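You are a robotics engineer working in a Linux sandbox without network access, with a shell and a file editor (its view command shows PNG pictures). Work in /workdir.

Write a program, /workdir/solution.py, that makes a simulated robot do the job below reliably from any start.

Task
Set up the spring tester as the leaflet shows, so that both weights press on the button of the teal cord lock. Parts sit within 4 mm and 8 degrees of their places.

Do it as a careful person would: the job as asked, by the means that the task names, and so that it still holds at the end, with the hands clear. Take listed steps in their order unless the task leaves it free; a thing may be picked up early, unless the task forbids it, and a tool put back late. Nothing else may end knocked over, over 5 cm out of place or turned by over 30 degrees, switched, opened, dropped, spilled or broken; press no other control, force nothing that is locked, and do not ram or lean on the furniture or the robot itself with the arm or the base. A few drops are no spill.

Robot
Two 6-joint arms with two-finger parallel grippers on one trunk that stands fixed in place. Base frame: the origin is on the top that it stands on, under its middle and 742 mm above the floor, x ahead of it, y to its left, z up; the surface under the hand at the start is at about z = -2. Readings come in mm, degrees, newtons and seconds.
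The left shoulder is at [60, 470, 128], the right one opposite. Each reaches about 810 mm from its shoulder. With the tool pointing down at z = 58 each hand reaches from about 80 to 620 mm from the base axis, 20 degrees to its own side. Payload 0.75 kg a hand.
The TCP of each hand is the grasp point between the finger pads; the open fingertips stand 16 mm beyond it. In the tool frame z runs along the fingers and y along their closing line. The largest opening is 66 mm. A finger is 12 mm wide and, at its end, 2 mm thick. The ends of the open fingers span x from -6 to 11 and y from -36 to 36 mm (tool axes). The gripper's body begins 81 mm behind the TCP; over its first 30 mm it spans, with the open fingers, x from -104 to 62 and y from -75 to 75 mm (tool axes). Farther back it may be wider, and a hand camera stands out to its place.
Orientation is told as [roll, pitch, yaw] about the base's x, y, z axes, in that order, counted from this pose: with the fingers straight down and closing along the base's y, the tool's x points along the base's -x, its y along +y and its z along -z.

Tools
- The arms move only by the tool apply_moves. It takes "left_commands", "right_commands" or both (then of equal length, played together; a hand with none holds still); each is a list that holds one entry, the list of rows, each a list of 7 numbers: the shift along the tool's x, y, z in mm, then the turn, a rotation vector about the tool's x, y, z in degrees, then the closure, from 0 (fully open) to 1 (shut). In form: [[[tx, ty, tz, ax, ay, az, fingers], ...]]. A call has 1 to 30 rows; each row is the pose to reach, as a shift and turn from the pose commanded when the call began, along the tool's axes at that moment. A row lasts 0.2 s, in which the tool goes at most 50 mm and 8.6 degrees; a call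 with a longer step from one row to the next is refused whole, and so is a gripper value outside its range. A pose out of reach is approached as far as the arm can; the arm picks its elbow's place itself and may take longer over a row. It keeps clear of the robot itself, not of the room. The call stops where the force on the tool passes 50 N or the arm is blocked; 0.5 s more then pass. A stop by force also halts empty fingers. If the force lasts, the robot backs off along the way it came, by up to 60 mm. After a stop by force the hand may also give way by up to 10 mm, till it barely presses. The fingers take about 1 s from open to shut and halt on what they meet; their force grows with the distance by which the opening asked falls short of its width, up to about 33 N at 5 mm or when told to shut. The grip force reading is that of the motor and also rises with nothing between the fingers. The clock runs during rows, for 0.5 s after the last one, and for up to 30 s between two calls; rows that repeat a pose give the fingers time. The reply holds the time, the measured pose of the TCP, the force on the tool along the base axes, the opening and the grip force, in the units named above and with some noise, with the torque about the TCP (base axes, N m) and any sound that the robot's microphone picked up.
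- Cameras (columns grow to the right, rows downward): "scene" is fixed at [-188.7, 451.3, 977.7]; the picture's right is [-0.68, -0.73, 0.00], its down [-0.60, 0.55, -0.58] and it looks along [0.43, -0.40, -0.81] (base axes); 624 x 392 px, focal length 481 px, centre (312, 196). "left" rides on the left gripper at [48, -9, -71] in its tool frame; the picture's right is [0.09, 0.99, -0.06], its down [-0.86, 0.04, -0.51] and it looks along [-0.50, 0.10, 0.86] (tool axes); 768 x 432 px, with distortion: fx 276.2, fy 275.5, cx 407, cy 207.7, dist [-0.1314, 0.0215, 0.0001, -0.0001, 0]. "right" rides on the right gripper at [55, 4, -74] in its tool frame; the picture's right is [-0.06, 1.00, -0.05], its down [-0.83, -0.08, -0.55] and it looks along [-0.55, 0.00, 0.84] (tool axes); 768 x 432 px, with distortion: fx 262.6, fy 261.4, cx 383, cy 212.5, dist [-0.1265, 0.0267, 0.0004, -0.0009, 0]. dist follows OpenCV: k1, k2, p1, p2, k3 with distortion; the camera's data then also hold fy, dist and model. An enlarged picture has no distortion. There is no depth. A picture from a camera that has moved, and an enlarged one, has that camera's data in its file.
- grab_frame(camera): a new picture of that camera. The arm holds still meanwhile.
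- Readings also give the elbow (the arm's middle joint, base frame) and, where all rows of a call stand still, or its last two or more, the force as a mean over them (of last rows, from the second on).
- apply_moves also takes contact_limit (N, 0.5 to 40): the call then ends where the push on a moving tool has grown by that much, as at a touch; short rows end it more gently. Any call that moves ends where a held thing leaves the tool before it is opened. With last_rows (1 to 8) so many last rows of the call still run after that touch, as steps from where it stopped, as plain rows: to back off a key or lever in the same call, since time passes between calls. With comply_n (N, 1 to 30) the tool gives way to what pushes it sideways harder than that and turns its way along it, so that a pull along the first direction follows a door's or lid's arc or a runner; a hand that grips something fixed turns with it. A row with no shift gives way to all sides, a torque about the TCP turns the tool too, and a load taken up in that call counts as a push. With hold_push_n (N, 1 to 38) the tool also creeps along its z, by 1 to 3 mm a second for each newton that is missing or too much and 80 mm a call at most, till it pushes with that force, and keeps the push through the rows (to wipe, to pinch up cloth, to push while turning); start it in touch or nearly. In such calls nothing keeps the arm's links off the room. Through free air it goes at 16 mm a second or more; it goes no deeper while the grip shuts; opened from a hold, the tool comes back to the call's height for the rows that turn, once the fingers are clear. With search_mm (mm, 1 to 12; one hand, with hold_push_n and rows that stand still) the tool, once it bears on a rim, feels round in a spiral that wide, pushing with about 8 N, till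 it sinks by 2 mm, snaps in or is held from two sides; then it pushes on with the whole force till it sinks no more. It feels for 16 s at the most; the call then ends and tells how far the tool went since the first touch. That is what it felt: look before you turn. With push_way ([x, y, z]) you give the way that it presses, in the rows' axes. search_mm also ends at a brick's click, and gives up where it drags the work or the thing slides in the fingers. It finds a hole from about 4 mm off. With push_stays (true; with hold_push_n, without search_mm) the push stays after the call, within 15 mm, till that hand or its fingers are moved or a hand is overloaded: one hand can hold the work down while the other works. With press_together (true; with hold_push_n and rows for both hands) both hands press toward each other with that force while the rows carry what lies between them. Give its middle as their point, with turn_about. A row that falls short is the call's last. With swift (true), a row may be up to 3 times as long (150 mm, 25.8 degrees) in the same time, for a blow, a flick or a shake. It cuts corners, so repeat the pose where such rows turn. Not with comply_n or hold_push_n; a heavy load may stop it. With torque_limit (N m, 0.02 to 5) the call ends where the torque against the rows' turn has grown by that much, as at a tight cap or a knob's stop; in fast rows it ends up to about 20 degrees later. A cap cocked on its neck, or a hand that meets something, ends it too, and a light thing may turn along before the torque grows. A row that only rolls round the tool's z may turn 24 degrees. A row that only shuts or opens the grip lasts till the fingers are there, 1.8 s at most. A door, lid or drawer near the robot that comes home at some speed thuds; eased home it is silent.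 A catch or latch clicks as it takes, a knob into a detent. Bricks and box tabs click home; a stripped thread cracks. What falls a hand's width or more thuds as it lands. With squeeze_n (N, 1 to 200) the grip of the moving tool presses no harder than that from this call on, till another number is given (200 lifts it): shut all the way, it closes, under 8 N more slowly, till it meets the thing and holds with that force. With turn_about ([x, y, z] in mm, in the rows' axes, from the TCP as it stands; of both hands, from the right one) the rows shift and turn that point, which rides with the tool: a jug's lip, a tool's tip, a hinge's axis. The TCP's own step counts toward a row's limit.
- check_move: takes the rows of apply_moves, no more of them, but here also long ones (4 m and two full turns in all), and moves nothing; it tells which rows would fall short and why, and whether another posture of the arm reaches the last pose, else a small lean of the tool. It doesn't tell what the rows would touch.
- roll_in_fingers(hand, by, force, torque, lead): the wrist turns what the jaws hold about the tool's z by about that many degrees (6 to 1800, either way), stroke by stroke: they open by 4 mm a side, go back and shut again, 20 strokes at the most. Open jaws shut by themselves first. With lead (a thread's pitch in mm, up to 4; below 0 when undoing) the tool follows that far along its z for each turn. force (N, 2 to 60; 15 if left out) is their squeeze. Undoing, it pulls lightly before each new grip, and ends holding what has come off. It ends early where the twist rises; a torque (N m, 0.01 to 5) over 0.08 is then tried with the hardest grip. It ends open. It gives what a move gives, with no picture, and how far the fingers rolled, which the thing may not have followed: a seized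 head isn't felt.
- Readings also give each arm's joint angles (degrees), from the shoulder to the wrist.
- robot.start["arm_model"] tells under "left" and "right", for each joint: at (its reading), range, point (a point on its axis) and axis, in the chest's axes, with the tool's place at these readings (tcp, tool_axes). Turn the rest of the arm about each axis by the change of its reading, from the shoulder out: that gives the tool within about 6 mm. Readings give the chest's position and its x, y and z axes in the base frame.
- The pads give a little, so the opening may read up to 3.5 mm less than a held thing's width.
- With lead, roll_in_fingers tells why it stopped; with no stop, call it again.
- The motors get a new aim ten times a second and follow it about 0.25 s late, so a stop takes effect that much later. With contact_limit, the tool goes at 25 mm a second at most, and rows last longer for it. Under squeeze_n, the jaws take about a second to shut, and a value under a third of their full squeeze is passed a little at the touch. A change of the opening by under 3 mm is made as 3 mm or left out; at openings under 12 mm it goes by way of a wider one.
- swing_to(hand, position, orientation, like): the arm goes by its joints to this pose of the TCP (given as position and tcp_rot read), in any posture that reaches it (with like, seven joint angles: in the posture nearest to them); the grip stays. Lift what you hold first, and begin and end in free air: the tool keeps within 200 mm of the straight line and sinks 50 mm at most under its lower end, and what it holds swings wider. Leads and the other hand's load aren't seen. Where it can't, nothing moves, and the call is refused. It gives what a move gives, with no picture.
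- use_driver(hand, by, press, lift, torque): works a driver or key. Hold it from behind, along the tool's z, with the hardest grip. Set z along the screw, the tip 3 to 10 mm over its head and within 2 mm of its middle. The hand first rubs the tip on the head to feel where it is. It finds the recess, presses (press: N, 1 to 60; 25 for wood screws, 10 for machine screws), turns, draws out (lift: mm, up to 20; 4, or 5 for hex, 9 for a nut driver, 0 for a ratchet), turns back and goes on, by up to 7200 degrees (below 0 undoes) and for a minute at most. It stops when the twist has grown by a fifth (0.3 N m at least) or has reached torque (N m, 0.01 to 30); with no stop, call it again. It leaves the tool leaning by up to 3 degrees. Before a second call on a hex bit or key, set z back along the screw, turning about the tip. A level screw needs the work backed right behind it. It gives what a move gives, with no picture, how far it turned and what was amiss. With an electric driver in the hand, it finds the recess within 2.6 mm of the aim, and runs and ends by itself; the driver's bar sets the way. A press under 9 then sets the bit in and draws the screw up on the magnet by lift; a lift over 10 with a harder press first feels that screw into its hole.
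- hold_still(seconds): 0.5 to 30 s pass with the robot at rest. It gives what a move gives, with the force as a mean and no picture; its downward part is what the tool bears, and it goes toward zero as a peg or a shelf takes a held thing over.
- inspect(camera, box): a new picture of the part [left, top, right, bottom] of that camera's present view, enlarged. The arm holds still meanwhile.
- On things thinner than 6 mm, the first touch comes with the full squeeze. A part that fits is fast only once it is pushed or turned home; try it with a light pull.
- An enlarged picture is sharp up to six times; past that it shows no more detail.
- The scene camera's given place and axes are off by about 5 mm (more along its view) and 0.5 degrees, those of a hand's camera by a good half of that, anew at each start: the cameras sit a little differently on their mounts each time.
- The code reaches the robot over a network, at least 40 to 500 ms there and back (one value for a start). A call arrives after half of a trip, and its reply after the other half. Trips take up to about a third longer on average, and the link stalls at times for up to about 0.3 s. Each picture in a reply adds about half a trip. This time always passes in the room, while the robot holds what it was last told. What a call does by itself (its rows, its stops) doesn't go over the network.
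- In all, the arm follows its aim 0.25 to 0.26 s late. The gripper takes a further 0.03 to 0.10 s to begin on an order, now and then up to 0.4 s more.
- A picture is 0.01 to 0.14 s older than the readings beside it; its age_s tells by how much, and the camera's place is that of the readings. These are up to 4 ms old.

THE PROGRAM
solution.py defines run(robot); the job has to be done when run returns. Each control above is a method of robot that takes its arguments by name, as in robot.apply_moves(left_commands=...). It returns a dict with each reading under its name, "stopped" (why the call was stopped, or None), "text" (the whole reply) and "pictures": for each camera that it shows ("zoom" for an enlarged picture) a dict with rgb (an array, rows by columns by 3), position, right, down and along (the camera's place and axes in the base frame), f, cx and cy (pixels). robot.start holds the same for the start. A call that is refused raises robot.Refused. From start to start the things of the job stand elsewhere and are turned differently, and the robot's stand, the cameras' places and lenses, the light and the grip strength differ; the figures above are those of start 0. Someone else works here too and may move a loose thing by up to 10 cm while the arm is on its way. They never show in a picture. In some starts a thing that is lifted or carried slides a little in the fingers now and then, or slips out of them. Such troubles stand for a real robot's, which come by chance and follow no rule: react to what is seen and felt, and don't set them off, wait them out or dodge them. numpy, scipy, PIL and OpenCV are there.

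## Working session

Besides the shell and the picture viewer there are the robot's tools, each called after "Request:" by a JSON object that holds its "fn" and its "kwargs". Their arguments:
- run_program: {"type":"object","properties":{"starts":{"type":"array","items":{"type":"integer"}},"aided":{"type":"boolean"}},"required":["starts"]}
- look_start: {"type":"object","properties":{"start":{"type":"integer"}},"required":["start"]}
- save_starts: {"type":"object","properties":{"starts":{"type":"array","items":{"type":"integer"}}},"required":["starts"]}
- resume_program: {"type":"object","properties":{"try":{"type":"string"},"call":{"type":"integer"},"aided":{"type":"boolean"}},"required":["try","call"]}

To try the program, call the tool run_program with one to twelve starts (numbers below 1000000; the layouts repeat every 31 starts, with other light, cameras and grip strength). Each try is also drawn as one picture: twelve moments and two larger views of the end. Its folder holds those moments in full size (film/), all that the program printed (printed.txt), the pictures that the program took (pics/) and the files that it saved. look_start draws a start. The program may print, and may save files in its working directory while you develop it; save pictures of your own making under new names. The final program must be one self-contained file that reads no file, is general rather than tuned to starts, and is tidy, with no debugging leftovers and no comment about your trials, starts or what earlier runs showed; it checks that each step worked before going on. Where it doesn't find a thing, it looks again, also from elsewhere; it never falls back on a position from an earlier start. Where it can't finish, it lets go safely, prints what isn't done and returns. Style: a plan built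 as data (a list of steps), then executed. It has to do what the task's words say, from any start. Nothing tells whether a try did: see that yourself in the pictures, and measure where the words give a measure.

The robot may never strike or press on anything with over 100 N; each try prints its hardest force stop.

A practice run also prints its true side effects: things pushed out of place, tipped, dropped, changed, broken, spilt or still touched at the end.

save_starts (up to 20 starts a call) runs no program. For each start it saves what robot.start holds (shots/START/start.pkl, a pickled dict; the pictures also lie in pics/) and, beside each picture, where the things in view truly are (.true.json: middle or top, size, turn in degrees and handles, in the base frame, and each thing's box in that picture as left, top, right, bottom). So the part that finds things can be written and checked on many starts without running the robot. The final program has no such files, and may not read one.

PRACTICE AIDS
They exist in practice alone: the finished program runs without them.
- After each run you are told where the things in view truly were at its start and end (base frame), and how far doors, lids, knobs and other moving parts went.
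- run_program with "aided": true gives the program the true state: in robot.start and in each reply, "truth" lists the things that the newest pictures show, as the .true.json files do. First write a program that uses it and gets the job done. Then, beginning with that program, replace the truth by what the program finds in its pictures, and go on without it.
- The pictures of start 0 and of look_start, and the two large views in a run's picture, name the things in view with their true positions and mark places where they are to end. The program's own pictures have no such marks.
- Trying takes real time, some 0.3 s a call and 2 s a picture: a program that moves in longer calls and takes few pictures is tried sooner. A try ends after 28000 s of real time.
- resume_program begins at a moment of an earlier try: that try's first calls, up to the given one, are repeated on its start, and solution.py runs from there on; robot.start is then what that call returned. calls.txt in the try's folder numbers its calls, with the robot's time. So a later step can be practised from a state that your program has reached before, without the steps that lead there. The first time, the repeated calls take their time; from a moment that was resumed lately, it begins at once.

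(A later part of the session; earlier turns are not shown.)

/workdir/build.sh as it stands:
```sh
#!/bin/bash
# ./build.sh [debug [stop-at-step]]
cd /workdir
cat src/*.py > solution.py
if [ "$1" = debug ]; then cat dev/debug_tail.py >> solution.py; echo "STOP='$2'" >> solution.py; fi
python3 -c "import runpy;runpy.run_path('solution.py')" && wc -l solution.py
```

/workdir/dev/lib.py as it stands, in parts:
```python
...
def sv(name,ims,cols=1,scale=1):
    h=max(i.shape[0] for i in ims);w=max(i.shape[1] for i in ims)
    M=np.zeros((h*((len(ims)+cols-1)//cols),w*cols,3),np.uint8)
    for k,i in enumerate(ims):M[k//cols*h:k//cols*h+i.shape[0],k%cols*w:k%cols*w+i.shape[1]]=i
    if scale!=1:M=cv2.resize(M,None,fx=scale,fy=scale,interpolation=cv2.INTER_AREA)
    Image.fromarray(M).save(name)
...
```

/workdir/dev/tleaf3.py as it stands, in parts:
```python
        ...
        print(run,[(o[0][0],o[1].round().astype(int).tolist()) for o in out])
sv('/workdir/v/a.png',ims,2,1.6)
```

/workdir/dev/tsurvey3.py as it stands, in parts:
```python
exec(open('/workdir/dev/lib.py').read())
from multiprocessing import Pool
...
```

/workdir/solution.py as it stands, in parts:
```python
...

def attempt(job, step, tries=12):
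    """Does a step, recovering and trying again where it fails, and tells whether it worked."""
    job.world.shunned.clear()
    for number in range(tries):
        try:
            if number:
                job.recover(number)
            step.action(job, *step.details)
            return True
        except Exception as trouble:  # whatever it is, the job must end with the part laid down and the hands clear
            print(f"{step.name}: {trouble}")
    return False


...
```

View /workdir/runs/059_start2079/film.png

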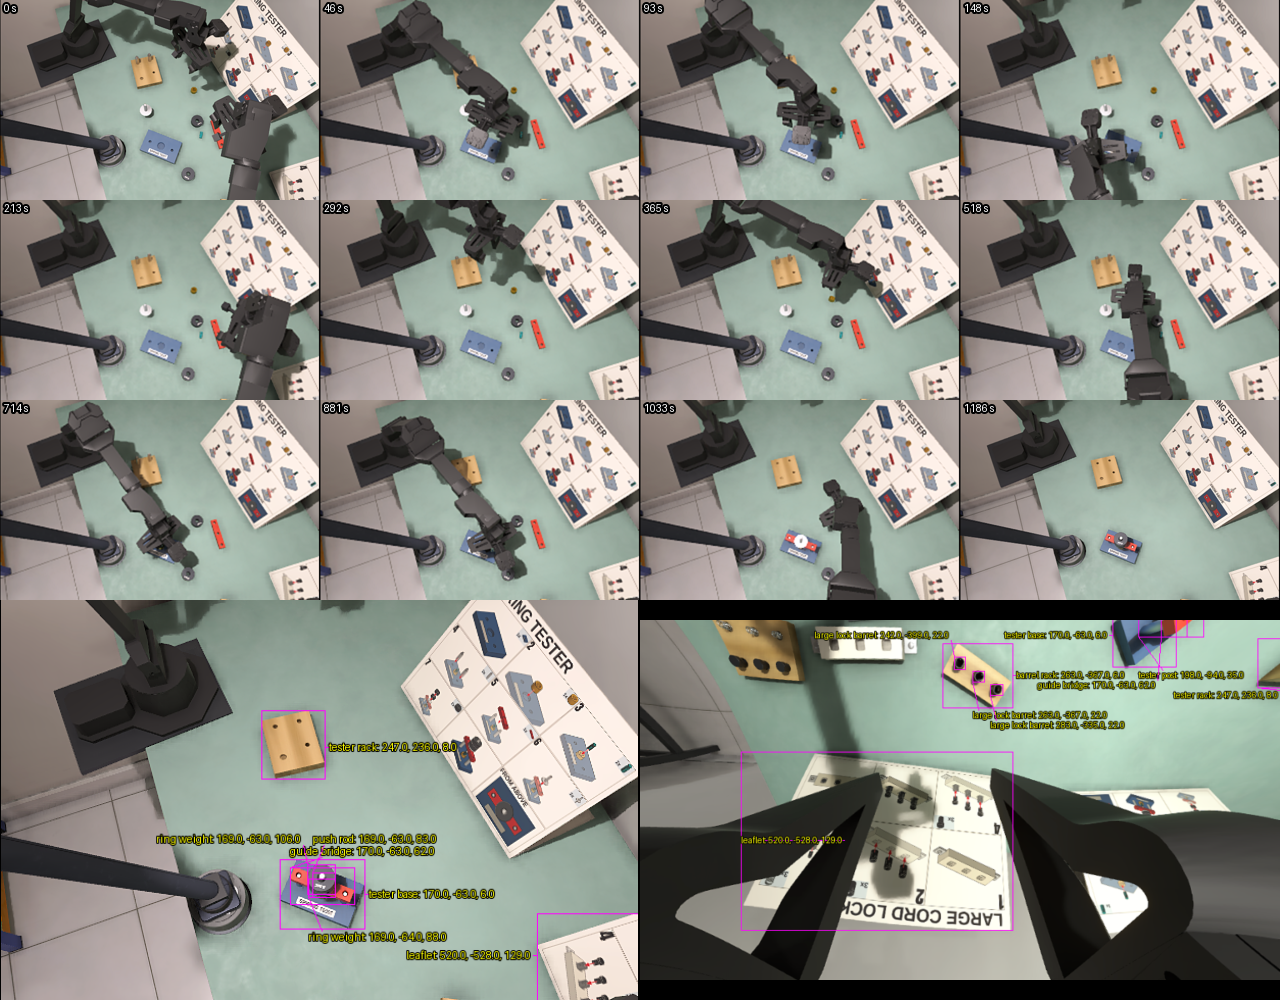

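Request:
{"fn": "run_program", "kwargs": {"starts": [2093,2096,2099,2101,2104,2105,2106,2107,2184,2129,2126,2134]}}

```text
start 2093: the program ran to its end; ended at 1221 s after 618 calls; force stops 0; side effects: none; picture: runs/060_start2093/film.png
truly, at the start (base frame, mm): tester base middle [183.0, 64.0, 2.0], turned -108.0 degrees; brass nest middle [288.0, 95.0, 1.0], turned 124.0 degrees; cord lock middle [215.0, -42.0, -1.0], turned -118.0 degrees; tester post middle [45.0, 274.0, 35.0], turned 90.0 degrees; tester post middle [91.0, 295.0, 35.0], turned -20.0 degrees; guide bridge middle [288.0, -121.0, 0.0], turned -66.0 degrees; push rod middle [297.0, 331.0, 39.0], turned 161.0 degrees; ring weight middle [320.0, 59.0, 2.0], turned -152.0 degrees; ring weight middle [174.0, -286.0, 2.0], turned -59.0 degrees; teal lock button middle [220.0, -32.0, -1.0], slid to -0.0 (shut 0.0, open 4.0); leaflet middle [496.0, 13.0, 126.0], turned -83.0 degrees; tester rack middle [86.0, 246.0, 4.0], turned -65.0 degrees; large lock barrel middle [286.0, -406.0, 19.0], turned -35.0 degrees
truly, at the end (base frame, mm): tester base middle [183.0, 64.0, 2.0], turned -108.0 degrees; brass nest middle [183.0, 64.0, 13.0], turned 104.0 degrees; cord lock middle [183.0, 64.0, 21.0], turned 41.0 degrees; tester post middle [197.0, 104.0, 31.0], turned 108.0 degrees; tester post middle [170.0, 24.0, 31.0], turned 102.0 degrees; guide bridge middle [184.0, 64.0, 58.0], turned -108.0 degrees; push rod middle [184.0, 64.0, 80.0], turned 112.0 degrees; ring weight middle [185.0, 64.0, 84.0], turned -171.0 degrees; ring weight middle [186.0, 64.0, 102.0], turned 87.0 degrees; large lock barrel middle [305.0, -439.0, 19.0], turned -95.0 degrees; large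 lock barrel middle [286.0, -406.0, 19.0], turned -35.0 degrees; large lock barrel middle [325.0, -472.0, 19.0], turned -50.0 degrees; barrel rack middle [305.0, -439.0, 2.0], turned -60.0 degrees; leaflet middle [552.0, -504.0, 126.0], turned -88.0 degrees; tester rack middle [86.0, 246.0, 4.0], turned -65.0 degrees
truly, parts that move: teal lock button slides from 0 (shut) to 4 (open) mm: -0 at the start, -0 to 1.3 on the way, 1.3 at the end
The spring tester is set up.

start 2096: the program ran to its end; ended at 979 s after 506 calls; force stops 0; side effects: none; picture: runs/060_start2096/film.png
truly, at the start (base frame, mm): tester base middle [281.0, -10.0, 0.0], turned -117.0 degrees; brass nest middle [263.0, -108.0, -1.0], turned 171.0 degrees; cord lock middle [377.0, 76.0, -3.0], turned 130.0 degrees; tester post middle [245.0, 252.0, 33.0], turned 78.0 degrees; tester post middle [284.0, 283.0, 33.0], turned 103.0 degrees; guide bridge middle [388.0, -147.0, -2.0], turned 159.0 degrees; push rod middle [165.0, -16.0, 37.0], turned -37.0 degrees; ring weight middle [310.0, -263.0, 0.0], turned 17.0 degrees; ring weight middle [401.0, -35.0, 0.0], turned -98.0 degrees; tester rack middle [291.0, 235.0, 2.0], turned -51.0 degrees; teal lock button middle [385.0, 67.0, -3.0], slid to -0.0 (shut 0.0, open 4.0); leaflet middle [586.0, -62.0, 124.0], turned -82.0 degrees
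truly, at the end (base frame, mm): tester base middle [281.0, -10.0, 0.0], turned -117.0 degrees; brass nest middle [281.0, -10.0, 11.0], turned 165.0 degrees; cord lock middle [281.0, -10.0, 19.0], turned 138.0 degrees; tester post middle [262.0, -48.0, 29.0], turned 56.0 degrees; tester post middle [300.0, 27.0, 29.0], turned 82.0 degrees; guide bridge middle [280.0, -10.0, 56.0], turned -117.0 degrees; push rod middle [280.0, -11.0, 78.0], turned -49.0 degrees; ring weight middle [279.0, -11.0, 101.0], turned 35.0 degrees; ring weight middle [279.0, -11.0, 82.0], turned -80.0 degrees; large lock barrel middle [335.0, -444.0, 17.0], turned -90.0 degrees; large lock barrel middle [319.0, -478.0, 17.0], turned -150.0 degrees; large lock barrel middle [303.0, -513.0, 17.0], turned -105.0 degrees; barrel rack middle [319.0, -478.0, 0.0], turned -115.0 degrees; tester rack middle [291.0, 235.0, 2.0], turned -51.0 degrees; leaflet middle [585.0, -589.0, 124.0], turned -65.0 degrees
truly, parts that move: teal lock button slides from 0 (shut) to 4 (open) mm: -0 at the start, -0 to 1.2 on the way, 1.2 at the end
The spring tester is set up.

start 2099: the program ran to its end; ended at 1249 s after 631 calls; force stops 0; side effects: none; picture: runs/060_start2099/film.png
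truly, at the start (base frame, mm): tester base middle [199.0, -43.0, 8.0], turned 0.0 degrees; brass nest middle [263.0, -231.0, 7.0], turned -77.0 degrees; cord lock middle [177.0, -126.0, 4.0], turned -38.0 degrees; tester post middle [281.0, 139.0, 41.0], turned 11.0 degrees; tester post middle [330.0, 147.0, 41.0], turned -19.0 degrees; guide bridge middle [293.0, -82.0, 6.0], turned 89.0 degrees; push rod middle [265.0, 293.0, 44.0], turned -9.0 degrees; ring weight middle [345.0, -220.0, 8.0], turned 21.0 degrees; ring weight middle [240.0, -166.0, 8.0], turned -167.0 degrees; tester rack middle [312.0, 101.0, 10.0], turned -81.0 degrees; leaflet middle [516.0, -76.0, 131.0], turned -86.0 degrees; teal lock button middle [168.0, -119.0, 4.0], slid to -0.0 (shut 0.0, open 4.0); barrel rack middle [202.0, -492.0, 8.0], turned -100.0 degrees
truly, at the end (base frame, mm): tester base middle [199.0, -43.0, 8.0], turned 0.0 degrees; brass nest middle [199.0, -42.0, 19.0], turned -56.0 degrees; cord lock middle [199.0, -42.0, 26.0], turned -28.0 degrees; tester post middle [241.0, -42.0, 37.0], turned 4.0 degrees; tester post middle [157.0, -43.0, 37.0], turned -46.0 degrees; guide bridge middle [199.0, -43.0, 64.0], turned 0.0 degrees; push rod middle [199.0, -44.0, 85.0], turned -37.0 degrees; ring weight middle [200.0, -44.0, 90.0], turned 88.0 degrees; ring weight middle [200.0, -45.0, 108.0], turned -152.0 degrees; barrel rack middle [202.0, -492.0, 8.0], turned -100.0 degrees; leaflet middle [562.0, -628.0, 131.0], turned -96.0 degrees
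truly, parts that move: teal lock button slides from 0 (shut) to 4 (open) mm: -0 at the start, -0 to 1.2 on the way, 1.2 at the end
first post into the base: the left arm stopped: stopped in row 10 (left hand): the held thing left the tool; the commanded pose is now the measured one
first weight onto the rod: the right arm stopped: stopped in row 5 (right hand): the held thing left the tool; the commanded pose is now the measured one
first weight onto the rod: the right arm stopped: stopped in row 6 (right hand): the held thing left the tool; the commanded pose is now the measured one
first weight onto the rod: the right arm stopped: stopped in row 9 (right hand): the held thing left the tool; the commanded pose is now the measured one
The spring tester is set up.

start 2101: the program ran to its end; ended at 1077 s after 532 calls; force stops 0; side effects: none; picture: runs/060_start2101/film.png
truly, at the start (base frame, mm): tester base middle [208.0, 85.0, 8.0], turned -17.0 degrees; brass nest middle [132.0, -58.0, 7.0], turned 60.0 degrees; cord lock middle [359.0, 190.0, 4.0], turned -79.0 degrees; tester post middle [186.0, 271.0, 41.0], turned 80.0 degrees; tester post middle [234.0, 285.0, 41.0], turned -50.0 degrees; guide bridge middle [337.0, -192.0, 6.0], turned 88.0 degrees; push rod middle [328.0, -3.0, 45.0], turned 89.0 degrees; ring weight middle [335.0, -66.0, 8.0], turned -11.0 degrees; ring weight middle [210.0, -40.0, 8.0], turned -68.0 degrees; tester rack middle [222.0, 238.0, 10.0], turned -73.0 degrees; teal lock button middle [357.0, 202.0, 4.0], slid to -0.0 (shut 0.0, open 4.0); leaflet middle [568.0, 135.0, 132.0], turned -92.0 degrees
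truly, at the end (base frame, mm): tester base middle [208.0, 85.0, 8.0], turned -17.0 degrees; brass nest middle [208.0, 85.0, 19.0], turned 84.0 degrees; cord lock middle [208.0, 85.0, 27.0], turned 87.0 degrees; tester post middle [248.0, 72.0, 37.0], turned 76.0 degrees; tester post middle [168.0, 97.0, 37.0], turned -83.0 degrees; guide bridge middle [208.0, 85.0, 64.0], turned 163.0 degrees; push rod middle [208.0, 86.0, 85.0], turned 72.0 degrees; ring weight middle [208.0, 86.0, 108.0], turned 17.0 degrees; ring weight middle [209.0, 86.0, 90.0], turned -71.0 degrees; large lock barrel middle [304.0, -455.0, 25.0], turned -65.0 degrees; large lock barrel middle [271.0, -436.0, 25.0], turned -5.0 degrees; large lock barrel middle [337.0, -474.0, 25.0], turned -20.0 degrees; barrel rack middle [304.0, -455.0, 8.0], turned -30.0 degrees; tester rack middle [222.0, 238.0, 10.0], turned -73.0 degrees; leaflet middle [635.0, -579.0, 132.0], turned -82.0 degrees
truly, parts that move: teal lock button slides from 0 (shut) to 4 (open) mm: -0 at the start, -0 to 1.3 on the way, 1.3 at the end
The spring tester is set up.

start 2104: the program ran to its end; ended at 3001 s after 1253 calls; force stops 0; side effects: none; picture: runs/060_start2104/film.png
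truly, at the start (base frame, mm): tester base middle [328.0, 33.0, 6.0], turned -39.0 degrees; brass nest middle [283.0, 192.0, 5.0], turned -54.0 degrees; cord lock middle [331.0, 144.0, 2.0], turned 169.0 degrees; tester post middle [170.0, 351.0, 39.0], turned -57.0 degrees; tester post middle [219.0, 343.0, 39.0], turned -90.0 degrees; guide bridge middle [230.0, -206.0, 4.0], turned 68.0 degrees; push rod middle [386.0, 203.0, 42.0], turned 74.0 degrees; ring weight middle [25.0, -102.0, 6.0], turned -69.0 degrees; ring weight middle [357.0, -108.0, 6.0], turned 106.0 degrees; teal lock button middle [343.0, 142.0, 2.0], slid to -0.0 (shut 0.0, open 4.0); leaflet middle [569.0, 95.0, 129.0], turned -96.0 degrees; tester rack middle [188.0, 306.0, 8.0], turned -98.0 degrees; large lock barrel middle [184.0, -315.0, 22.0], turned -42.0 degrees; large lock barrel middle [199.0, -350.0, 22.0], turned -102.0 degrees; barrel rack middle [199.0, -350.0, 6.0], turned -67.0 degrees
truly, at the end (base frame, mm): tester base middle [328.0, 33.0, 6.0], turned -39.0 degrees; brass nest middle [283.0, 192.0, 5.0], turned -54.0 degrees; cord lock middle [331.0, 144.0, 2.0], turned 169.0 degrees; tester post middle [170.0, 351.0, 39.0], turned -57.0 degrees; tester post middle [219.0, 343.0, 39.0], turned -90.0 degrees; guide bridge middle [230.0, -206.0, 4.0], turned 68.0 degrees; push rod middle [386.0, 203.0, 42.0], turned 74.0 degrees; ring weight middle [25.0, -102.0, 6.0], turned -69.0 degrees; ring weight middle [357.0, -108.0, 6.0], turned 106.0 degrees; large lock barrel middle [213.0, -385.0, 22.0], turned -57.0 degrees; leaflet middle [434.0, -558.0, 129.0], turned -85.0 degrees; large lock barrel middle [199.0, -350.0, 22.0], turned -102.0 degrees; large lock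 barrel middle [184.0, -315.0, 22.0], turned -42.0 degrees; barrel rack middle [199.0, -350.0, 6.0], turned -67.0 degrees; tester rack middle [188.0, 306.0, 8.0], turned -98.0 degrees; teal lock button middle [343.0, 142.0, 2.0], slid to -0.0 (shut 0.0, open 4.0)
truly, parts that move: teal lock button slides from 0 (shut) to 4 (open) mm: -0 at the start, -0 to -0 on the way, -0 at the end
measure the arms against the base: the right hand's views of the base disagree
measure the arms against the base: the left hand's views of the base disagree
measure the arms against the base: the base is nowhere to be seen
measure the arms against the base: the left hand's views of the base disagree
measure the arms against the base: the left hand's views of the base disagree
measure the arms against the base: the left hand's views of the base disagree
measure the arms against the base: the left hand's views of the base disagree
measure the arms against the base: the left hand's views of the base disagree
measure the arms against the base: the left hand's views of the base disagree
measure the arms against the base: the left hand's views of the base disagree
measure the arms against the base: the left hand's views of the base disagree
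measure the arms against the base: the left hand's views of the base disagree
Not done: measure the arms against the base; find the parts; nest into the base's pocket; cord lock into the nest, button up; first post into the base; second post into the base; bridge onto the posts; push rod through the bridge; first weight onto the rod; second weight onto the rod; check the tester from the side; take both hands away

start 2105: the program ran to its end; ended at 993 s after 564 calls; force stops 0; side effects: none; picture: runs/060_start2105/film.png
truly, at the start (base frame, mm): tester base middle [310.0, 67.0, 2.0], turned -102.0 degrees; brass nest middle [235.0, -28.0, 1.0], turned -9.0 degrees; tester post middle [236.0, 310.0, 35.0], turned -47.0 degrees; tester post middle [269.0, 273.0, 35.0], turned -37.0 degrees; guide bridge middle [304.0, -242.0, 0.0], turned 75.0 degrees; push rod middle [134.0, 97.0, 38.0], turned 92.0 degrees; ring weight middle [225.0, -175.0, 2.0], turned -44.0 degrees; ring weight middle [296.0, -56.0, 2.0], turned -55.0 degrees; tester rack middle [221.0, 264.0, 4.0], turned -139.0 degrees; leaflet middle [570.0, -28.0, 125.0], turned -81.0 degrees
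truly, at the end (base frame, mm): tester base middle [310.0, 67.0, 2.0], turned -102.0 degrees; brass nest middle [310.0, 67.0, 13.0], turned -11.0 degrees; cord lock middle [310.0, 67.0, 20.0], turned 33.0 degrees; tester post middle [301.0, 27.0, 31.0], turned -30.0 degrees; tester post middle [318.0, 109.0, 31.0], turned -50.0 degrees; guide bridge middle [309.0, 68.0, 58.0], turned 78.0 degrees; push rod middle [309.0, 69.0, 79.0], turned 111.0 degrees; ring weight middle [309.0, 69.0, 102.0], turned -131.0 degrees; ring weight middle [308.0, 69.0, 84.0], turned -6.0 degrees; large lock barrel middle [235.0, -475.0, 18.0], turned -83.0 degrees; large lock barrel middle [260.0, -503.0, 18.0], turned -38.0 degrees; large lock barrel middle [209.0, -447.0, 18.0], turned -23.0 degrees; barrel rack middle [235.0, -475.0, 2.0], turned -48.0 degrees; tester rack middle [221.0, 264.0, 4.0], turned -139.0 degrees; leaflet middle [513.0, -644.0, 125.0], turned -108.0 degrees
truly, parts that move: teal lock button slides from 0 (shut) to 4 (open) mm: -0 at the start, -0 to 1.2 on the way, 1.2 at the end
second post into the base: the fingers do not hold the post
The spring tester is set up.

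start 2106: the program ran to its end; ended at 994 s after 502 calls; force stops 0; side effects: none; picture: runs/060_start2106/film.png
truly, at the start (base frame, mm): tester base middle [209.0, 52.0, 2.0], turned -96.0 degrees; brass nest middle [282.0, -138.0, 1.0], turned 82.0 degrees; cord lock middle [387.0, 103.0, -2.0], turned -35.0 degrees; tester post middle [252.0, 241.0, 35.0], turned -30.0 degrees; tester post middle [302.0, 239.0, 35.0], turned 133.0 degrees; guide bridge middle [166.0, -168.0, 0.0], turned 106.0 degrees; push rod middle [169.0, 315.0, 38.0], turned 38.0 degrees; ring weight middle [367.0, -109.0, 2.0], turned -95.0 degrees; ring weight middle [404.0, -162.0, 2.0], turned 133.0 degrees; teal lock button middle [378.0, 109.0, -2.0], slid to -0.0 (shut 0.0, open 4.0); tester rack middle [275.0, 198.0, 4.0], turned -92.0 degrees; leaflet middle [535.0, 86.0, 125.0], turned -80.0 degrees; large lock barrel middle [280.0, -395.0, 18.0], turned -74.0 degrees
truly, at the end (base frame, mm): tester base middle [209.0, 52.0, 2.0], turned -96.0 degrees; brass nest middle [209.0, 52.0, 13.0], turned 89.0 degrees; cord lock middle [209.0, 52.0, 20.0], turned 12.0 degrees; tester post middle [204.0, 10.0, 31.0], turned -50.0 degrees; tester post middle [214.0, 94.0, 31.0], turned 99.0 degrees; guide bridge middle [209.0, 52.0, 58.0], turned 84.0 degrees; push rod middle [209.0, 53.0, 79.0], turned 48.0 degrees; ring weight middle [210.0, 53.0, 102.0], turned -68.0 degrees; ring weight middle [209.0, 53.0, 84.0], turned 156.0 degrees; large lock barrel middle [280.0, -395.0, 18.0], turned -74.0 degrees; large lock barrel middle [274.0, -433.0, 18.0], turned -134.0 degrees; large lock barrel middle [268.0, -470.0, 18.0], turned -89.0 degrees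; barrel rack middle [274.0, -433.0, 2.0], turned -99.0 degrees; tester rack middle [275.0, 198.0, 4.0], turned -92.0 degrees; leaflet middle [603.0, -546.0, 125.0], turned -77.0 degrees
truly, parts that move: teal lock button slides from 0 (shut) to 4 (open) mm: -0 at the start, -0 to 1.3 on the way, 1.3 at the end
The spring tester is set up.

start 2107: the program ran to its end; ended at 909 s after 501 calls; force stops 0; side effects: none; picture: runs/060_start2107/film.png
truly, at the start (base frame, mm): tester base middle [197.0, 9.0, 0.0], turned -138.0 degrees; brass nest middle [216.0, -206.0, -1.0], turned 16.0 degrees; cord lock middle [335.0, 314.0, -4.0], turned -110.0 degrees; tester post middle [329.0, 213.0, 33.0], turned -134.0 degrees; tester post middle [378.0, 208.0, 33.0], turned 168.0 degrees; guide bridge middle [182.0, -295.0, -2.0], turned -105.0 degrees; push rod middle [228.0, 349.0, 36.0], turned 88.0 degrees; ring weight middle [367.0, -130.0, 0.0], turned -98.0 degrees; ring weight middle [347.0, -220.0, 0.0], turned 127.0 degrees; tester rack middle [349.0, 168.0, 2.0], turned -96.0 degrees; leaflet middle [547.0, 23.0, 123.0], turned -86.0 degrees; teal lock button middle [339.0, 325.0, -4.0], slid to -0.0 (shut 0.0, open 4.0); large lock barrel middle [331.0, -402.0, 16.0], turned -35.0 degrees
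truly, at the end (base frame, mm): tester base middle [197.0, 9.0, 0.0], turned -138.0 degrees; brass nest middle [197.0, 9.0, 11.0], turned 27.0 degrees; cord lock middle [197.0, 9.0, 18.0], turned 71.0 degrees; tester post middle [166.0, -19.0, 29.0], turned -177.0 degrees; tester post middle [228.0, 37.0, 29.0], turned 148.0 degrees; guide bridge middle [197.0, 9.0, 56.0], turned -138.0 degrees; push rod middle [198.0, 8.0, 77.0], turned 58.0 degrees; ring weight middle [199.0, 8.0, 82.0], turned -71.0 degrees; ring weight middle [199.0, 8.0, 100.0], turned 154.0 degrees; large lock barrel middle [331.0, -402.0, 16.0], turned -35.0 degrees; large lock barrel middle [350.0, -435.0, 16.0], turned -95.0 degrees; large lock barrel middle [369.0, -468.0, 16.0], turned -50.0 degrees; barrel rack middle [350.0, -435.0, 0.0], turned -60.0 degrees; tester rack middle [349.0, 168.0, 2.0], turned -96.0 degrees; leaflet middle [597.0, -621.0, 123.0], turned -84.0 degrees
truly, parts that move: teal lock button slides from 0 (shut) to 4 (open) mm: -0 at the start, -0 to 1.2 on the way, 1.2 at the end
The spring tester is set up.

start 2184: the program ran to its end; ended at 962 s after 466 calls; force stops 0; side effects: none; picture: runs/060_start2184/film.png
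truly, at the start (base frame, mm): tester base middle [142.0, 212.0, -1.0], turned 163.0 degrees; cord lock middle [154.0, 67.0, -5.0], turned 168.0 degrees; tester post middle [288.0, 412.0, 32.0], turned 129.0 degrees; tester post middle [337.0, 408.0, 32.0], turned 7.0 degrees; guide bridge middle [223.0, -118.0, -3.0], turned 154.0 degrees; push rod middle [281.0, 131.0, 36.0], turned 142.0 degrees; ring weight middle [312.0, 258.0, -1.0], turned 161.0 degrees; ring weight middle [281.0, 4.0, -1.0], turned 163.0 degrees; leaflet middle [375.0, -515.0, 123.0], turned -73.0 degrees; tester rack middle [309.0, 368.0, 1.0], turned -94.0 degrees; leaflet middle [538.0, 110.0, 123.0], turned -95.0 degrees
truly, at the end (base frame, mm): tester base middle [142.0, 212.0, -1.0], turned 163.0 degrees; brass nest middle [142.0, 212.0, 10.0], turned 82.0 degrees; cord lock middle [142.0, 212.0, 18.0], turned -1.0 degrees; tester post middle [102.0, 224.0, 28.0], turned -33.0 degrees; tester post middle [183.0, 200.0, 28.0], turned -35.0 degrees; guide bridge middle [142.0, 212.0, 55.0], turned -16.0 degrees; push rod middle [142.0, 212.0, 76.0], turned 147.0 degrees; ring weight middle [142.0, 212.0, 81.0], turned 156.0 degrees; ring weight middle [142.0, 213.0, 99.0], turned 177.0 degrees; leaflet middle [375.0, -515.0, 123.0], turned -73.0 degrees; tester rack middle [309.0, 368.0, 1.0], turned -94.0 degrees; teal lock button middle [142.0, 212.0, 28.0], slid to 1.2 (shut 0.0, open 4.0)
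truly, parts that move: teal lock button slides from 0 (shut) to 4 (open) mm: -0 at the start, -0 to 1.2 on the way, 1.2 at the end
The spring tester is set up.

start 2129: the program ran to its end; ended at 971 s after 493 calls; force stops 0; side effects: none; picture: runs/060_start2129/film.png
truly, at the start (base frame, mm): tester base middle [369.0, 209.0, 2.0], turned -100.0 degrees; brass nest middle [203.0, 122.0, 1.0], turned 169.0 degrees; cord lock middle [214.0, 60.0, -1.0], turned 76.0 degrees; tester post middle [329.0, 414.0, 35.0], turned 38.0 degrees; tester post middle [369.0, 443.0, 35.0], turned -156.0 degrees; guide bridge middle [143.0, -3.0, 0.0], turned 172.0 degrees; push rod middle [335.0, 68.0, 39.0], turned -57.0 degrees; ring weight middle [266.0, 156.0, 2.0], turned 43.0 degrees; ring weight middle [282.0, -20.0, 2.0], turned 66.0 degrees; leaflet middle [455.0, -506.0, 126.0], turned -117.0 degrees; tester rack middle [374.0, 395.0, 4.0], turned -54.0 degrees; leaflet middle [575.0, 92.0, 126.0], turned -99.0 degrees
truly, at the end (base frame, mm): tester base middle [369.0, 209.0, 2.0], turned -100.0 degrees; brass nest middle [370.0, 209.0, 13.0], turned -141.0 degrees; cord lock middle [369.0, 209.0, 21.0], turned 81.0 degrees; tester post middle [377.0, 250.0, 31.0], turned 24.0 degrees; tester post middle [362.0, 167.0, 31.0], turned -157.0 degrees; guide bridge middle [370.0, 209.0, 58.0], turned 80.0 degrees; push rod middle [370.0, 209.0, 80.0], turned -36.0 degrees; ring weight middle [371.0, 210.0, 102.0], turned 49.0 degrees; ring weight middle [371.0, 210.0, 84.0], turned 116.0 degrees; leaflet middle [455.0, -506.0, 126.0], turned -117.0 degrees; tester rack middle [374.0, 395.0, 4.0], turned -54.0 degrees; teal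 lock button middle [369.0, 209.0, 31.0], slid to 1.2 (shut 0.0, open 4.0); button rack middle [159.0, -624.0, 2.0], turned -102.0 degrees
truly, parts that move: teal lock button slides from 0 (shut) to 4 (open) mm: -0 at the start, -0 to 1.2 on the way, 1.2 at the end
The spring tester is set up.

start 2126: the program ran to its end; ended at 1051 s after 581 calls; force stops 0; side effects: none; picture: runs/060_start2126/film.png
truly, at the start (base frame, mm): tester base middle [293.0, 40.0, 8.0], turned 49.0 degrees; brass nest middle [166.0, 59.0, 7.0], turned -74.0 degrees; tester post middle [331.0, 298.0, 41.0], turned -170.0 degrees; tester post middle [380.0, 307.0, 41.0], turned 126.0 degrees; guide bridge middle [378.0, -165.0, 6.0], turned 42.0 degrees; push rod middle [346.0, 402.0, 44.0], turned -46.0 degrees; ring weight middle [238.0, -151.0, 8.0], turned -28.0 degrees; ring weight middle [173.0, -226.0, 8.0], turned 101.0 degrees; leaflet middle [478.0, -592.0, 131.0], turned -81.0 degrees; large lock barrel middle [195.0, -367.0, 24.0], turned -110.0 degrees; large lock barrel middle [214.0, -334.0, 24.0], turned -155.0 degrees; tester rack middle [363.0, 261.0, 10.0], turned -80.0 degrees; large lock barrel middle [232.0, -301.0, 24.0], turned -95.0 degrees; barrel rack middle [214.0, -334.0, 8.0], turned -120.0 degrees; leaflet middle [579.0, 119.0, 131.0], turned -102.0 degrees
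truly, at the end (base frame, mm): tester base middle [293.0, 40.0, 8.0], turned 49.0 degrees; brass nest middle [293.0, 40.0, 19.0], turned -82.0 degrees; cord lock middle [293.0, 40.0, 26.0], turned 64.0 degrees; tester post middle [266.0, 8.0, 37.0], turned 151.0 degrees; tester post middle [320.0, 72.0, 37.0], turned 80.0 degrees; guide bridge middle [293.0, 39.0, 64.0], turned 50.0 degrees; push rod middle [292.0, 39.0, 85.0], turned -91.0 degrees; ring weight middle [293.0, 38.0, 90.0], turned -20.0 degrees; ring weight middle [292.0, 39.0, 108.0], turned 110.0 degrees; large lock barrel middle [195.0, -367.0, 24.0], turned -110.0 degrees; large lock barrel middle [214.0, -334.0, 24.0], turned -155.0 degrees; leaflet middle [478.0, -592.0, 131.0], turned -81.0 degrees; large lock barrel middle [232.0, -301.0, 24.0], turned -95.0 degrees; barrel rack middle [214.0, -334.0, 8.0], turned -120.0 degrees; tester rack middle [362.0, 262.0, 10.0], turned -79.0 degrees
truly, parts that move: teal lock button slides from 0 (shut) to 4 (open) mm: -0 at the start, -0 to 1.2 on the way, 1.2 at the end
first post into the base: the left arm stopped: stopped in row 9 (left hand): the held thing left the tool; the commanded pose is now the measured one
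bridge onto the posts: the right arm stopped: stopped in row 9 (right hand): the held thing left the tool; the commanded pose is now the measured one
The spring tester is set up.

start 2134: the program ran to its end; ended at 1065 s after 574 calls; force stops 0; side effects: none; picture: runs/060_start2134/film.png
truly, at the start (base frame, mm): tester base middle [359.0, 100.0, 3.0], turned -43.0 degrees; brass nest middle [339.0, -103.0, 2.0], turned -135.0 degrees; cord lock middle [258.0, 418.0, -1.0], turned -26.0 degrees; tester post middle [390.0, 311.0, 36.0], turned 116.0 degrees; tester post middle [439.0, 304.0, 36.0], turned -162.0 degrees; guide bridge middle [199.0, 3.0, 1.0], turned -128.0 degrees; push rod middle [128.0, 221.0, 40.0], turned 177.0 degrees; ring weight middle [121.0, -178.0, 3.0], turned 68.0 degrees; ring weight middle [401.0, -116.0, 3.0], turned -56.0 degrees; teal lock button middle [248.0, 423.0, -1.0], slid to -0.0 (shut 0.0, open 4.0); leaflet middle [581.0, 119.0, 127.0], turned -98.0 degrees; tester rack middle [408.0, 266.0, 5.0], turned -98.0 degrees; large lock barrel middle [138.0, -259.0, 20.0], turned -24.0 degrees; large lock barrel middle [163.0, -287.0, 20.0], turned -84.0 degrees; barrel rack middle [163.0, -287.0, 3.0], turned -49.0 degrees; large lock barrel middle [188.0, -316.0, 20.0], turned -39.0 degrees
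truly, at the end (base frame, mm): tester base middle [359.0, 100.0, 3.0], turned -43.0 degrees; brass nest middle [358.0, 100.0, 14.0], turned -119.0 degrees; cord lock middle [358.0, 100.0, 22.0], turned 0.0 degrees; tester post middle [389.0, 71.0, 32.0], turned 96.0 degrees; tester post middle [328.0, 129.0, 32.0], turned 163.0 degrees; guide bridge middle [358.0, 100.0, 59.0], turned -43.0 degrees; push rod middle [358.0, 101.0, 80.0], turned -167.0 degrees; ring weight middle [357.0, 102.0, 103.0], turned -5.0 degrees; ring weight middle [357.0, 101.0, 85.0], turned -7.0 degrees; leaflet middle [461.0, -512.0, 127.0], turned -110.0 degrees; large lock barrel middle [188.0, -316.0, 20.0], turned -39.0 degrees; tester rack middle [409.0, 266.0, 5.0], turned -99.0 degrees; large lock barrel middle [163.0, -287.0, 20.0], turned -84.0 degrees; barrel rack middle [163.0, -287.0, 3.0], turned -49.0 degrees; large lock barrel middle [138.0, -259.0, 20.0], turned -24.0 degrees; teal lock button middle [358.0, 100.0, 32.0], slid to 1.3 (shut 0.0, open 4.0)
truly, parts that move: teal lock button slides from 0 (shut) to 4 (open) mm: -0 at the start, -0 to 1.3 on the way, 1.3 at the end
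The spring tester is set up.
```

```bash
cd /workdir; ls runs/060_start2104/pics | wc -l; ls runs/060_start2104/pics | sort -n | head -5; head -12 runs/060_start2104/calls.txt | cut -c1-150; python - <<'E'
exec(open('/workdir/dev/lib.py').read())
F=sorted(glob.glob('/workdir/runs/060_start2104/pics/*_zoom.png'),key=lambda f:int(f.split('/')[-1].split('_')[0]))
ims=[]
for f in F[:48]:
    im=cv2.resize(np.array(Image.open(f).convert('RGB')),(256,144),interpolation=cv2.INTER_AREA);cv2.putText(im,f.split('/')[-1][:4],(3,14),0,.45,(255,255,0),1);ims.append(im)
sv('/workdir/v/a.png',ims,6)
E
sed -n 125,202p src/c_shapes.py
```

```text
1044
000_left.json
000_left.png
000_right.json
000_right.png
000_scene.json
1 0.9 s swing_to
2 3.5 s apply_moves
3 4.4 s swing_to
4 9.8 s apply_moves
5 15.5 s apply_moves
6 16.8 s hold_still
7 17.1 s inspect
8 17.6 s inspect
9 22.0 s apply_moves
10 23.3 s hold_still
11 23.6 s inspect
12 24.0 s inspect
    name: str
    shape: Shape
    colour: object  # a test on a pixel's redness, blueness and lightness, each against the table's
    size: float  # scale of its patch of colour
    deck: float  # height of that patch
    rests: tuple = (UPRIGHT,)  # turns to the ways in which it can lie, the likeliest first
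    grips: tuple = ()  # where the fingertips pinch it (shift and turn), each with its width there
    spins: tuple = tuple(ANY_SPIN)  # moves that leave it looking the same
    parks: tuple = (UPRIGHT,)  # the rests in which it may be put down on the table
    weight: float = 0.4
    plain: bool = False  # whether it has its colour all over
    headings: tuple = (0,)  # how it may be turned against its patch
    aside: tuple = (0, 0)  # how far it is held off its seat for the camera to see past: at least, and at full lean
    short: float = 0.0  # how far short of its seat it is let go, where pressing would buckle the sprung stack

    def lying(self, rest, yaw, place):
        """Its pose when it lies that way with its middle over a place."""
        pose = frame(turn(yaw * Z) @ turn(rest)) @ shift(-self.shape.middle)
        return shift(place - carry(pose, self.shape.corners)[:, 2].min() * Z) @ pose


BASE = Kind("base", block(130, 80, 18, hole(-42, 18, 4.2, 1) + hole(0, 18, 12.2, 1) + hole(42, 18, 4.2, 1),
                          rectangle((-35, 35), (-35.5, -22.5), 18)),
            lambda red, blue, light: (blue > 0.15) & (blue - red > 0.17) & (blue + red > 0), 36, 18, headings=(0, 180))
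RACK = Kind("rack", block(124, 100, 22),
            lambda red, blue, light: (red - blue > 0.28) & (abs(red - 0.35) < 0.2), 40, 22, headings=(0, 90))
BRIDGE = Kind("bridge", block(108, 22, 14, hole(-42, 14, 4.3, 1) + hole(0, 14, 4.2, 1) + hole(42, 14, 4.3, 1)),
              lambda red, blue, light: (red > 0.45) & (red + blue > 0.3), 16, 14, (UPRIGHT, 90 * X, 14 * Y),
              tuple(((x, 0, 7, roll, 0, 0), width) for roll, width in ((0, 22), (90, 14))
                    for x in (0, -22, 22, -44, 44)),
              tuple(ANY_SPIN[::12]), (UPRIGHT, 40 * X))
WEIGHT = Kind("weight", turned((22, 0, 18, 0, 0), rings=hole(0, 18, 6, 1.2)),
              lambda red, blue, light: is_grey(red, blue) & (light < -0.25), 13, 18, (UPRIGHT, 90 * Y, 38 * Y),
              (((0, 0, 9.5, 0, 0, 0), 44),), weight=2.0, aside=(25, 100), short=1.2)
ROD = Kind("push rod", turned((4, 0, 36.3, 1, 0), (22, 36.3, 41, 0, 0), (5.5, 41, 91, 0, 1.8)),
           lambda red, blue, light: is_grey(red, blue) & (light > -0.65), 12, 41, (UPRIGHT, 109 * Y, 63 * Y, 86 * Y),
           (((0, 0, 74, 0, 0, 0), 11), ((0, 0, 62, 0, 0, 0), 11)), parks=(109 * Y,), aside=(0, 90))
NEST = Kind("nest", turned((12, 0, 16, 1, 0.5), rings=hole(0, 16, 5.7, 1.3)),
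            lambda red, blue, light: (abs(red - 0.35) < 0.27) & (np.minimum(red, 0.3) + blue < -0.08), 8, 16,
            (UPRIGHT, 90 * Y, 180 * Y),
            (((0, 0, 11, 0, 0, 0), 24), ((0, 0, 8, 90, 0, 0), 16), ((0, 0, 5, 0, 0, 0), 24)), parks=(UPRIGHT, 90 * Y))
POST = Kind("post", turned((4, 0, 9.5, 1.2, 0), (7, 9.5, 49.5, 0, 0), (4, 49.5, 59, 0, 1.2)),
            lambda red, blue, light: is_grey(red, blue), 7, 14, (UPRIGHT, 90 * Y, 65 * Y),
            (((0, 0, 38, 0, 0, 0), 14), ((0, 0, 43, 0, 0, 0), 14), ((1, 0, 29.5, 90, 0, 0), 59)),
            (*ANY_SPIN, *END_FOR_END @ ANY_SPIN), (90 * Y,))
LOCK = Kind("cord lock",
            turned((5.3, 0, 15.3, 0, 0), (5, 15.3, 16.7, 0, 0), (3.7, 16.7, 20.7, 0, 0), (5.15, 20.7, 23.1, 0, 0)),
            lambda red, blue, light: (red < -0.17) & (red + blue < -0.08), 6, 11, (90 * Y, UPRIGHT, 180 * Y),
            (((0, 0, 13.3, 0, 0, 0), 11), ((0, 0, 7, 0, 0, 0), 11), ((3, 0, 11, 90, 0, 0), 21)),
            parks=(UPRIGHT, 90 * Y), weight=0.0, plain=True)
STEEL = (WEIGHT, ROD, POST)
RACK_HOLES = box((-42, 42), (-25, 25), [13])


def is_grey(red, blue):
    return (abs(red - 0.18) < 0.12) & (abs(blue - 0.16) < 0.18) & (abs(red - blue) < 0.24)


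def is_table(red, blue):
    return (abs(red) < 0.075) & (blue < 0.07) & (blue > -0.16)


class Thing:
    def __init__(self, kind):
        self.kind = kind
        self.pose = None  # where it was last seen
        self.score = 0.0  # how surely; 0 while it is missing
        self.seat = None  # its pose on the base, once it is fitted
        self.bears = []  # the kind and the place of each part that is fitted to it

    @property
    def shape(self):
        return self.kind.shape

    def middle(self):
        return carry(self.pose, self.shape.middle)
```

View /workdir/v/a.png

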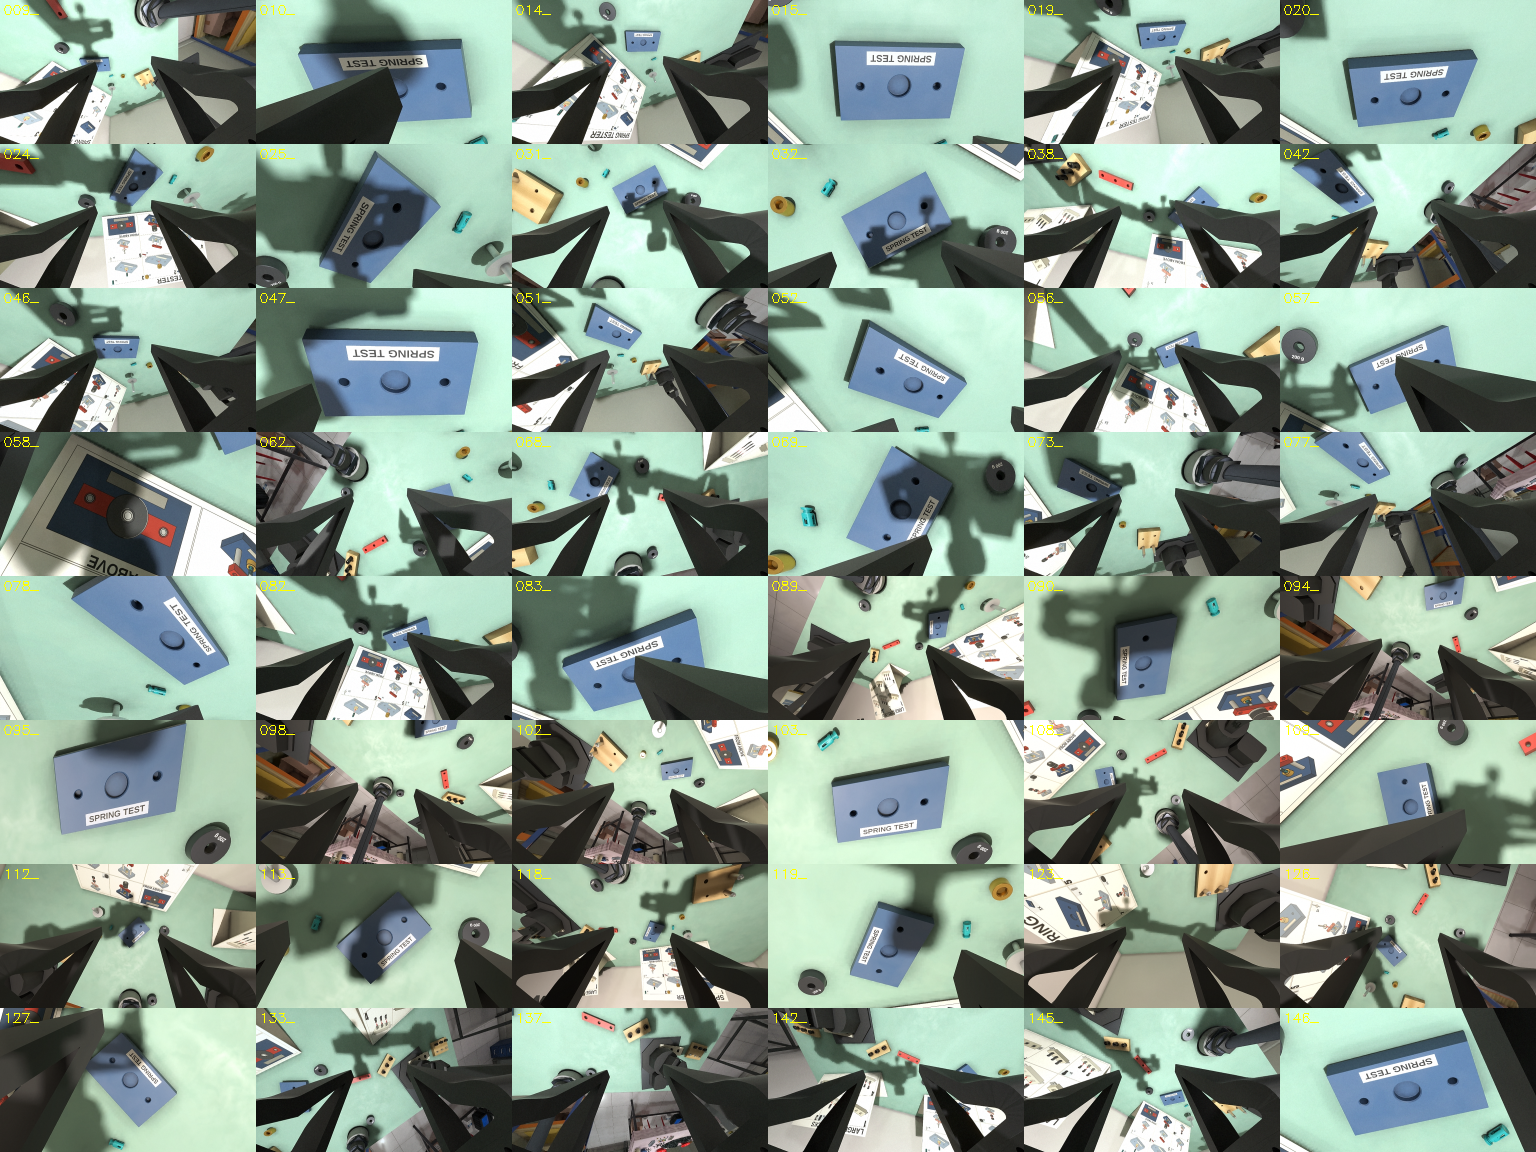

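```bash
cd /workdir; ./build.sh debug find; sed -i 's/def attempt(job, step, tries=12)/def attempt(job, step, tries=3)/' solution.py; sed -n 95,180p src/d_vision.py
```

```text
1595 solution.py
    def outline(self, shape, pose, blockers):
        """The edge points in sight, their normals in the picture, and what share of all edges they are."""
        eye = carry(inverse(pose), self.camera[:3, 3])
        points, ways, probes = shape.edges(eye, max(2.5 * norm(eye - shape.middle) / self.focal, shape.radius / 35))
        facing = ~shape.hides(probes, eye) & (norm(np.cross(ways, unit(points - eye)), axis=1) > 0.4)
        shown = facing & self.shows(carry(pose, probes), blockers)
        along = unit(self.project(carry(pose, points + 0.01 * ways)) - self.project(carry(pose, points)))
        return points[shown], along[shown, ::-1] * (1, -1), shown.sum() / facing.sum()

    def crossings(self, pixels, normals, reach):
        """Along each normal, the distances to the four clearest edges and their weights."""
        steps = np.arange(-reach - 2, reach + 3.0)
        spots = (pixels[:, None] + steps[:, None] * normals[:, None]).astype(np.float32)
        aside = (normals[:, None, ::-1] * (1.5, -1.5)).astype(np.float32)
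        sharp, clear = (norm(strip[:, 2:] - strip[:, :-2], axis=2) for strip in (
            sum(cv2.remap(layer, spots + k * aside, None, cv2.INTER_LINEAR, borderMode=cv2.BORDER_REPLICATE)
                for k in (-1, 0, 1)) / 3 for layer in (self.image, self.tones)))
        before, peak, after = sharp[:, :-2], sharp[:, 1:-1], sharp[:, 2:]
        is_peak = (peak > before) & (peak >= after)
        distance = steps[2:-2] + is_peak * 0.5 * (before - after) / (before - 2 * peak + after - 1e-6)
        weight = is_peak * clear[:, 1:-1] ** 2 / (clear[:, 1:-1] ** 2 + 0.05 ** 2)
        best = np.argsort(-weight, axis=1)[:, :4]
        return np.take_along_axis(distance, best, 1), np.take_along_axis(weight, best, 1)

    def locate(self, kind, pose, pivot, doubt, blockers=()):
        """Fits a thing's edges to the picture. `doubt` is how far it may be shifted and turned in `pivot`'s axes."""
        shape, doubt, held = kind.shape, np.array(doubt, float), inverse(pivot) @ pose
        unseen = Sighting(pose, 0.0, 0.0, 0.0, np.zeros((6, 6)))
        coloured = np.ones(self.size[::-1], bool)
        if kind.plain:
            red, blue, light = np.moveaxis(self.tints, 2, 0)
            coloured = cv2.dilate(np.uint8(kind.colour(red, blue, light) | (light < -1.6)), np.ones((7, 7))) > 0

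        def agreement(pixels, normals):
            along = (self.at(self.grain, pixels) * (normals[:, 0] - 1j * normals[:, 1]) ** 2).real
            return np.where(self.at(coloured, pixels), along + 0.15 * kind.plain, -0.6)

        def placed(change):
            return pivot @ nudge(change * doubt) @ held

        def flow(change, points):
            pixels = self.project(carry(placed(change), points))
            moved = [self.project(carry(placed(change + step), points)) for step in np.eye(6) * 1e-3]
            return pixels, np.stack(moved - pixels, -1) * 1e3

        def slid(change):
            """The best plain shift of the outline across the picture, and its merit."""
            points, normals, _ = self.outline(shape, placed(change), blockers)
            if len(points) < 12:
                return -np.inf, change
            few = slice(None, None, len(points) // 160 + 1)
            pixels, motion = flow(change, points[few])
            drift = motion.mean(0) * (1, 1, 1, 0, 0, 0)
            spread = drift @ drift.T + np.eye(2)
            reach = np.minimum(3 * np.sqrt(np.diag(spread)), 70)
            slides = box(*[np.arange(-r, r, max(1.0, r / 35)) for r in reach], [0])[:, :2]
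            changes = change + slides @ inverse(spread) @ drift
            merit = agreement(pixels + slides[:, None], normals[few]).mean(1) - 0.008 * (changes ** 2).sum(1)
            return merit.max(), changes[merit.argmax()]

        loosest = 3 + doubt[3:].argmax()
        turns = (0, -0.6, 0.6, -1.2, 1.2, -2, 2) if doubt[loosest] > 2.5 else (0,)
        change = max((slid(np.eye(6)[loosest] * amount) for amount in turns), key=lambda option: option[0])[1]
        noise = max(0.3, 0.15 * self.focal / norm(carry(pose, shape.middle) - self.camera[:3, 3]))
        for width in (6.0, 3.0, 1.5):
            points, normals, share = self.outline(shape, placed(change), blockers)
            if len(points) < 12:
                return unseen
            pixels, motion = flow(change, points)
            slopes, first = (motion * normals[..., None]).sum(1), change
            distance, weight = self.crossings(pixels, normals, int(2 * width))
            for blur in width * np.array([1, 0.8, 0.65, 0.5, 0.45, 0.4]):
                pull = weight * np.exp(-0.5 * ((distance - (slopes @ (change - first))[:, None]) / blur) ** 2)
                wanted = (pull * distance).sum(1) / (pull.sum(1) + 1e-9) + slopes @ first
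                trust = pull.sum(1) / (pull.sum(1) + 0.15) * min(1, 30 / len(points)) / (noise ** 2 + (blur / 3) ** 2)
                certainty = slopes.T @ (slopes * trust[:, None])
                change = np.linalg.solve(certainty + np.eye(6), slopes.T @ (trust * wanted))
        pixels = self.project(carry(placed(change), points))
        match, apart = agreement(pixels, normals), np.unique(pixels // 4, axis=0, return_index=True)[1]
        return Sighting(placed(change), match.mean() * min(1, share / 0.25) - 0.002 * change @ change,
                        (match[apart] - 0.1).sum(), share, certainty / np.outer(doubt, doubt))
```

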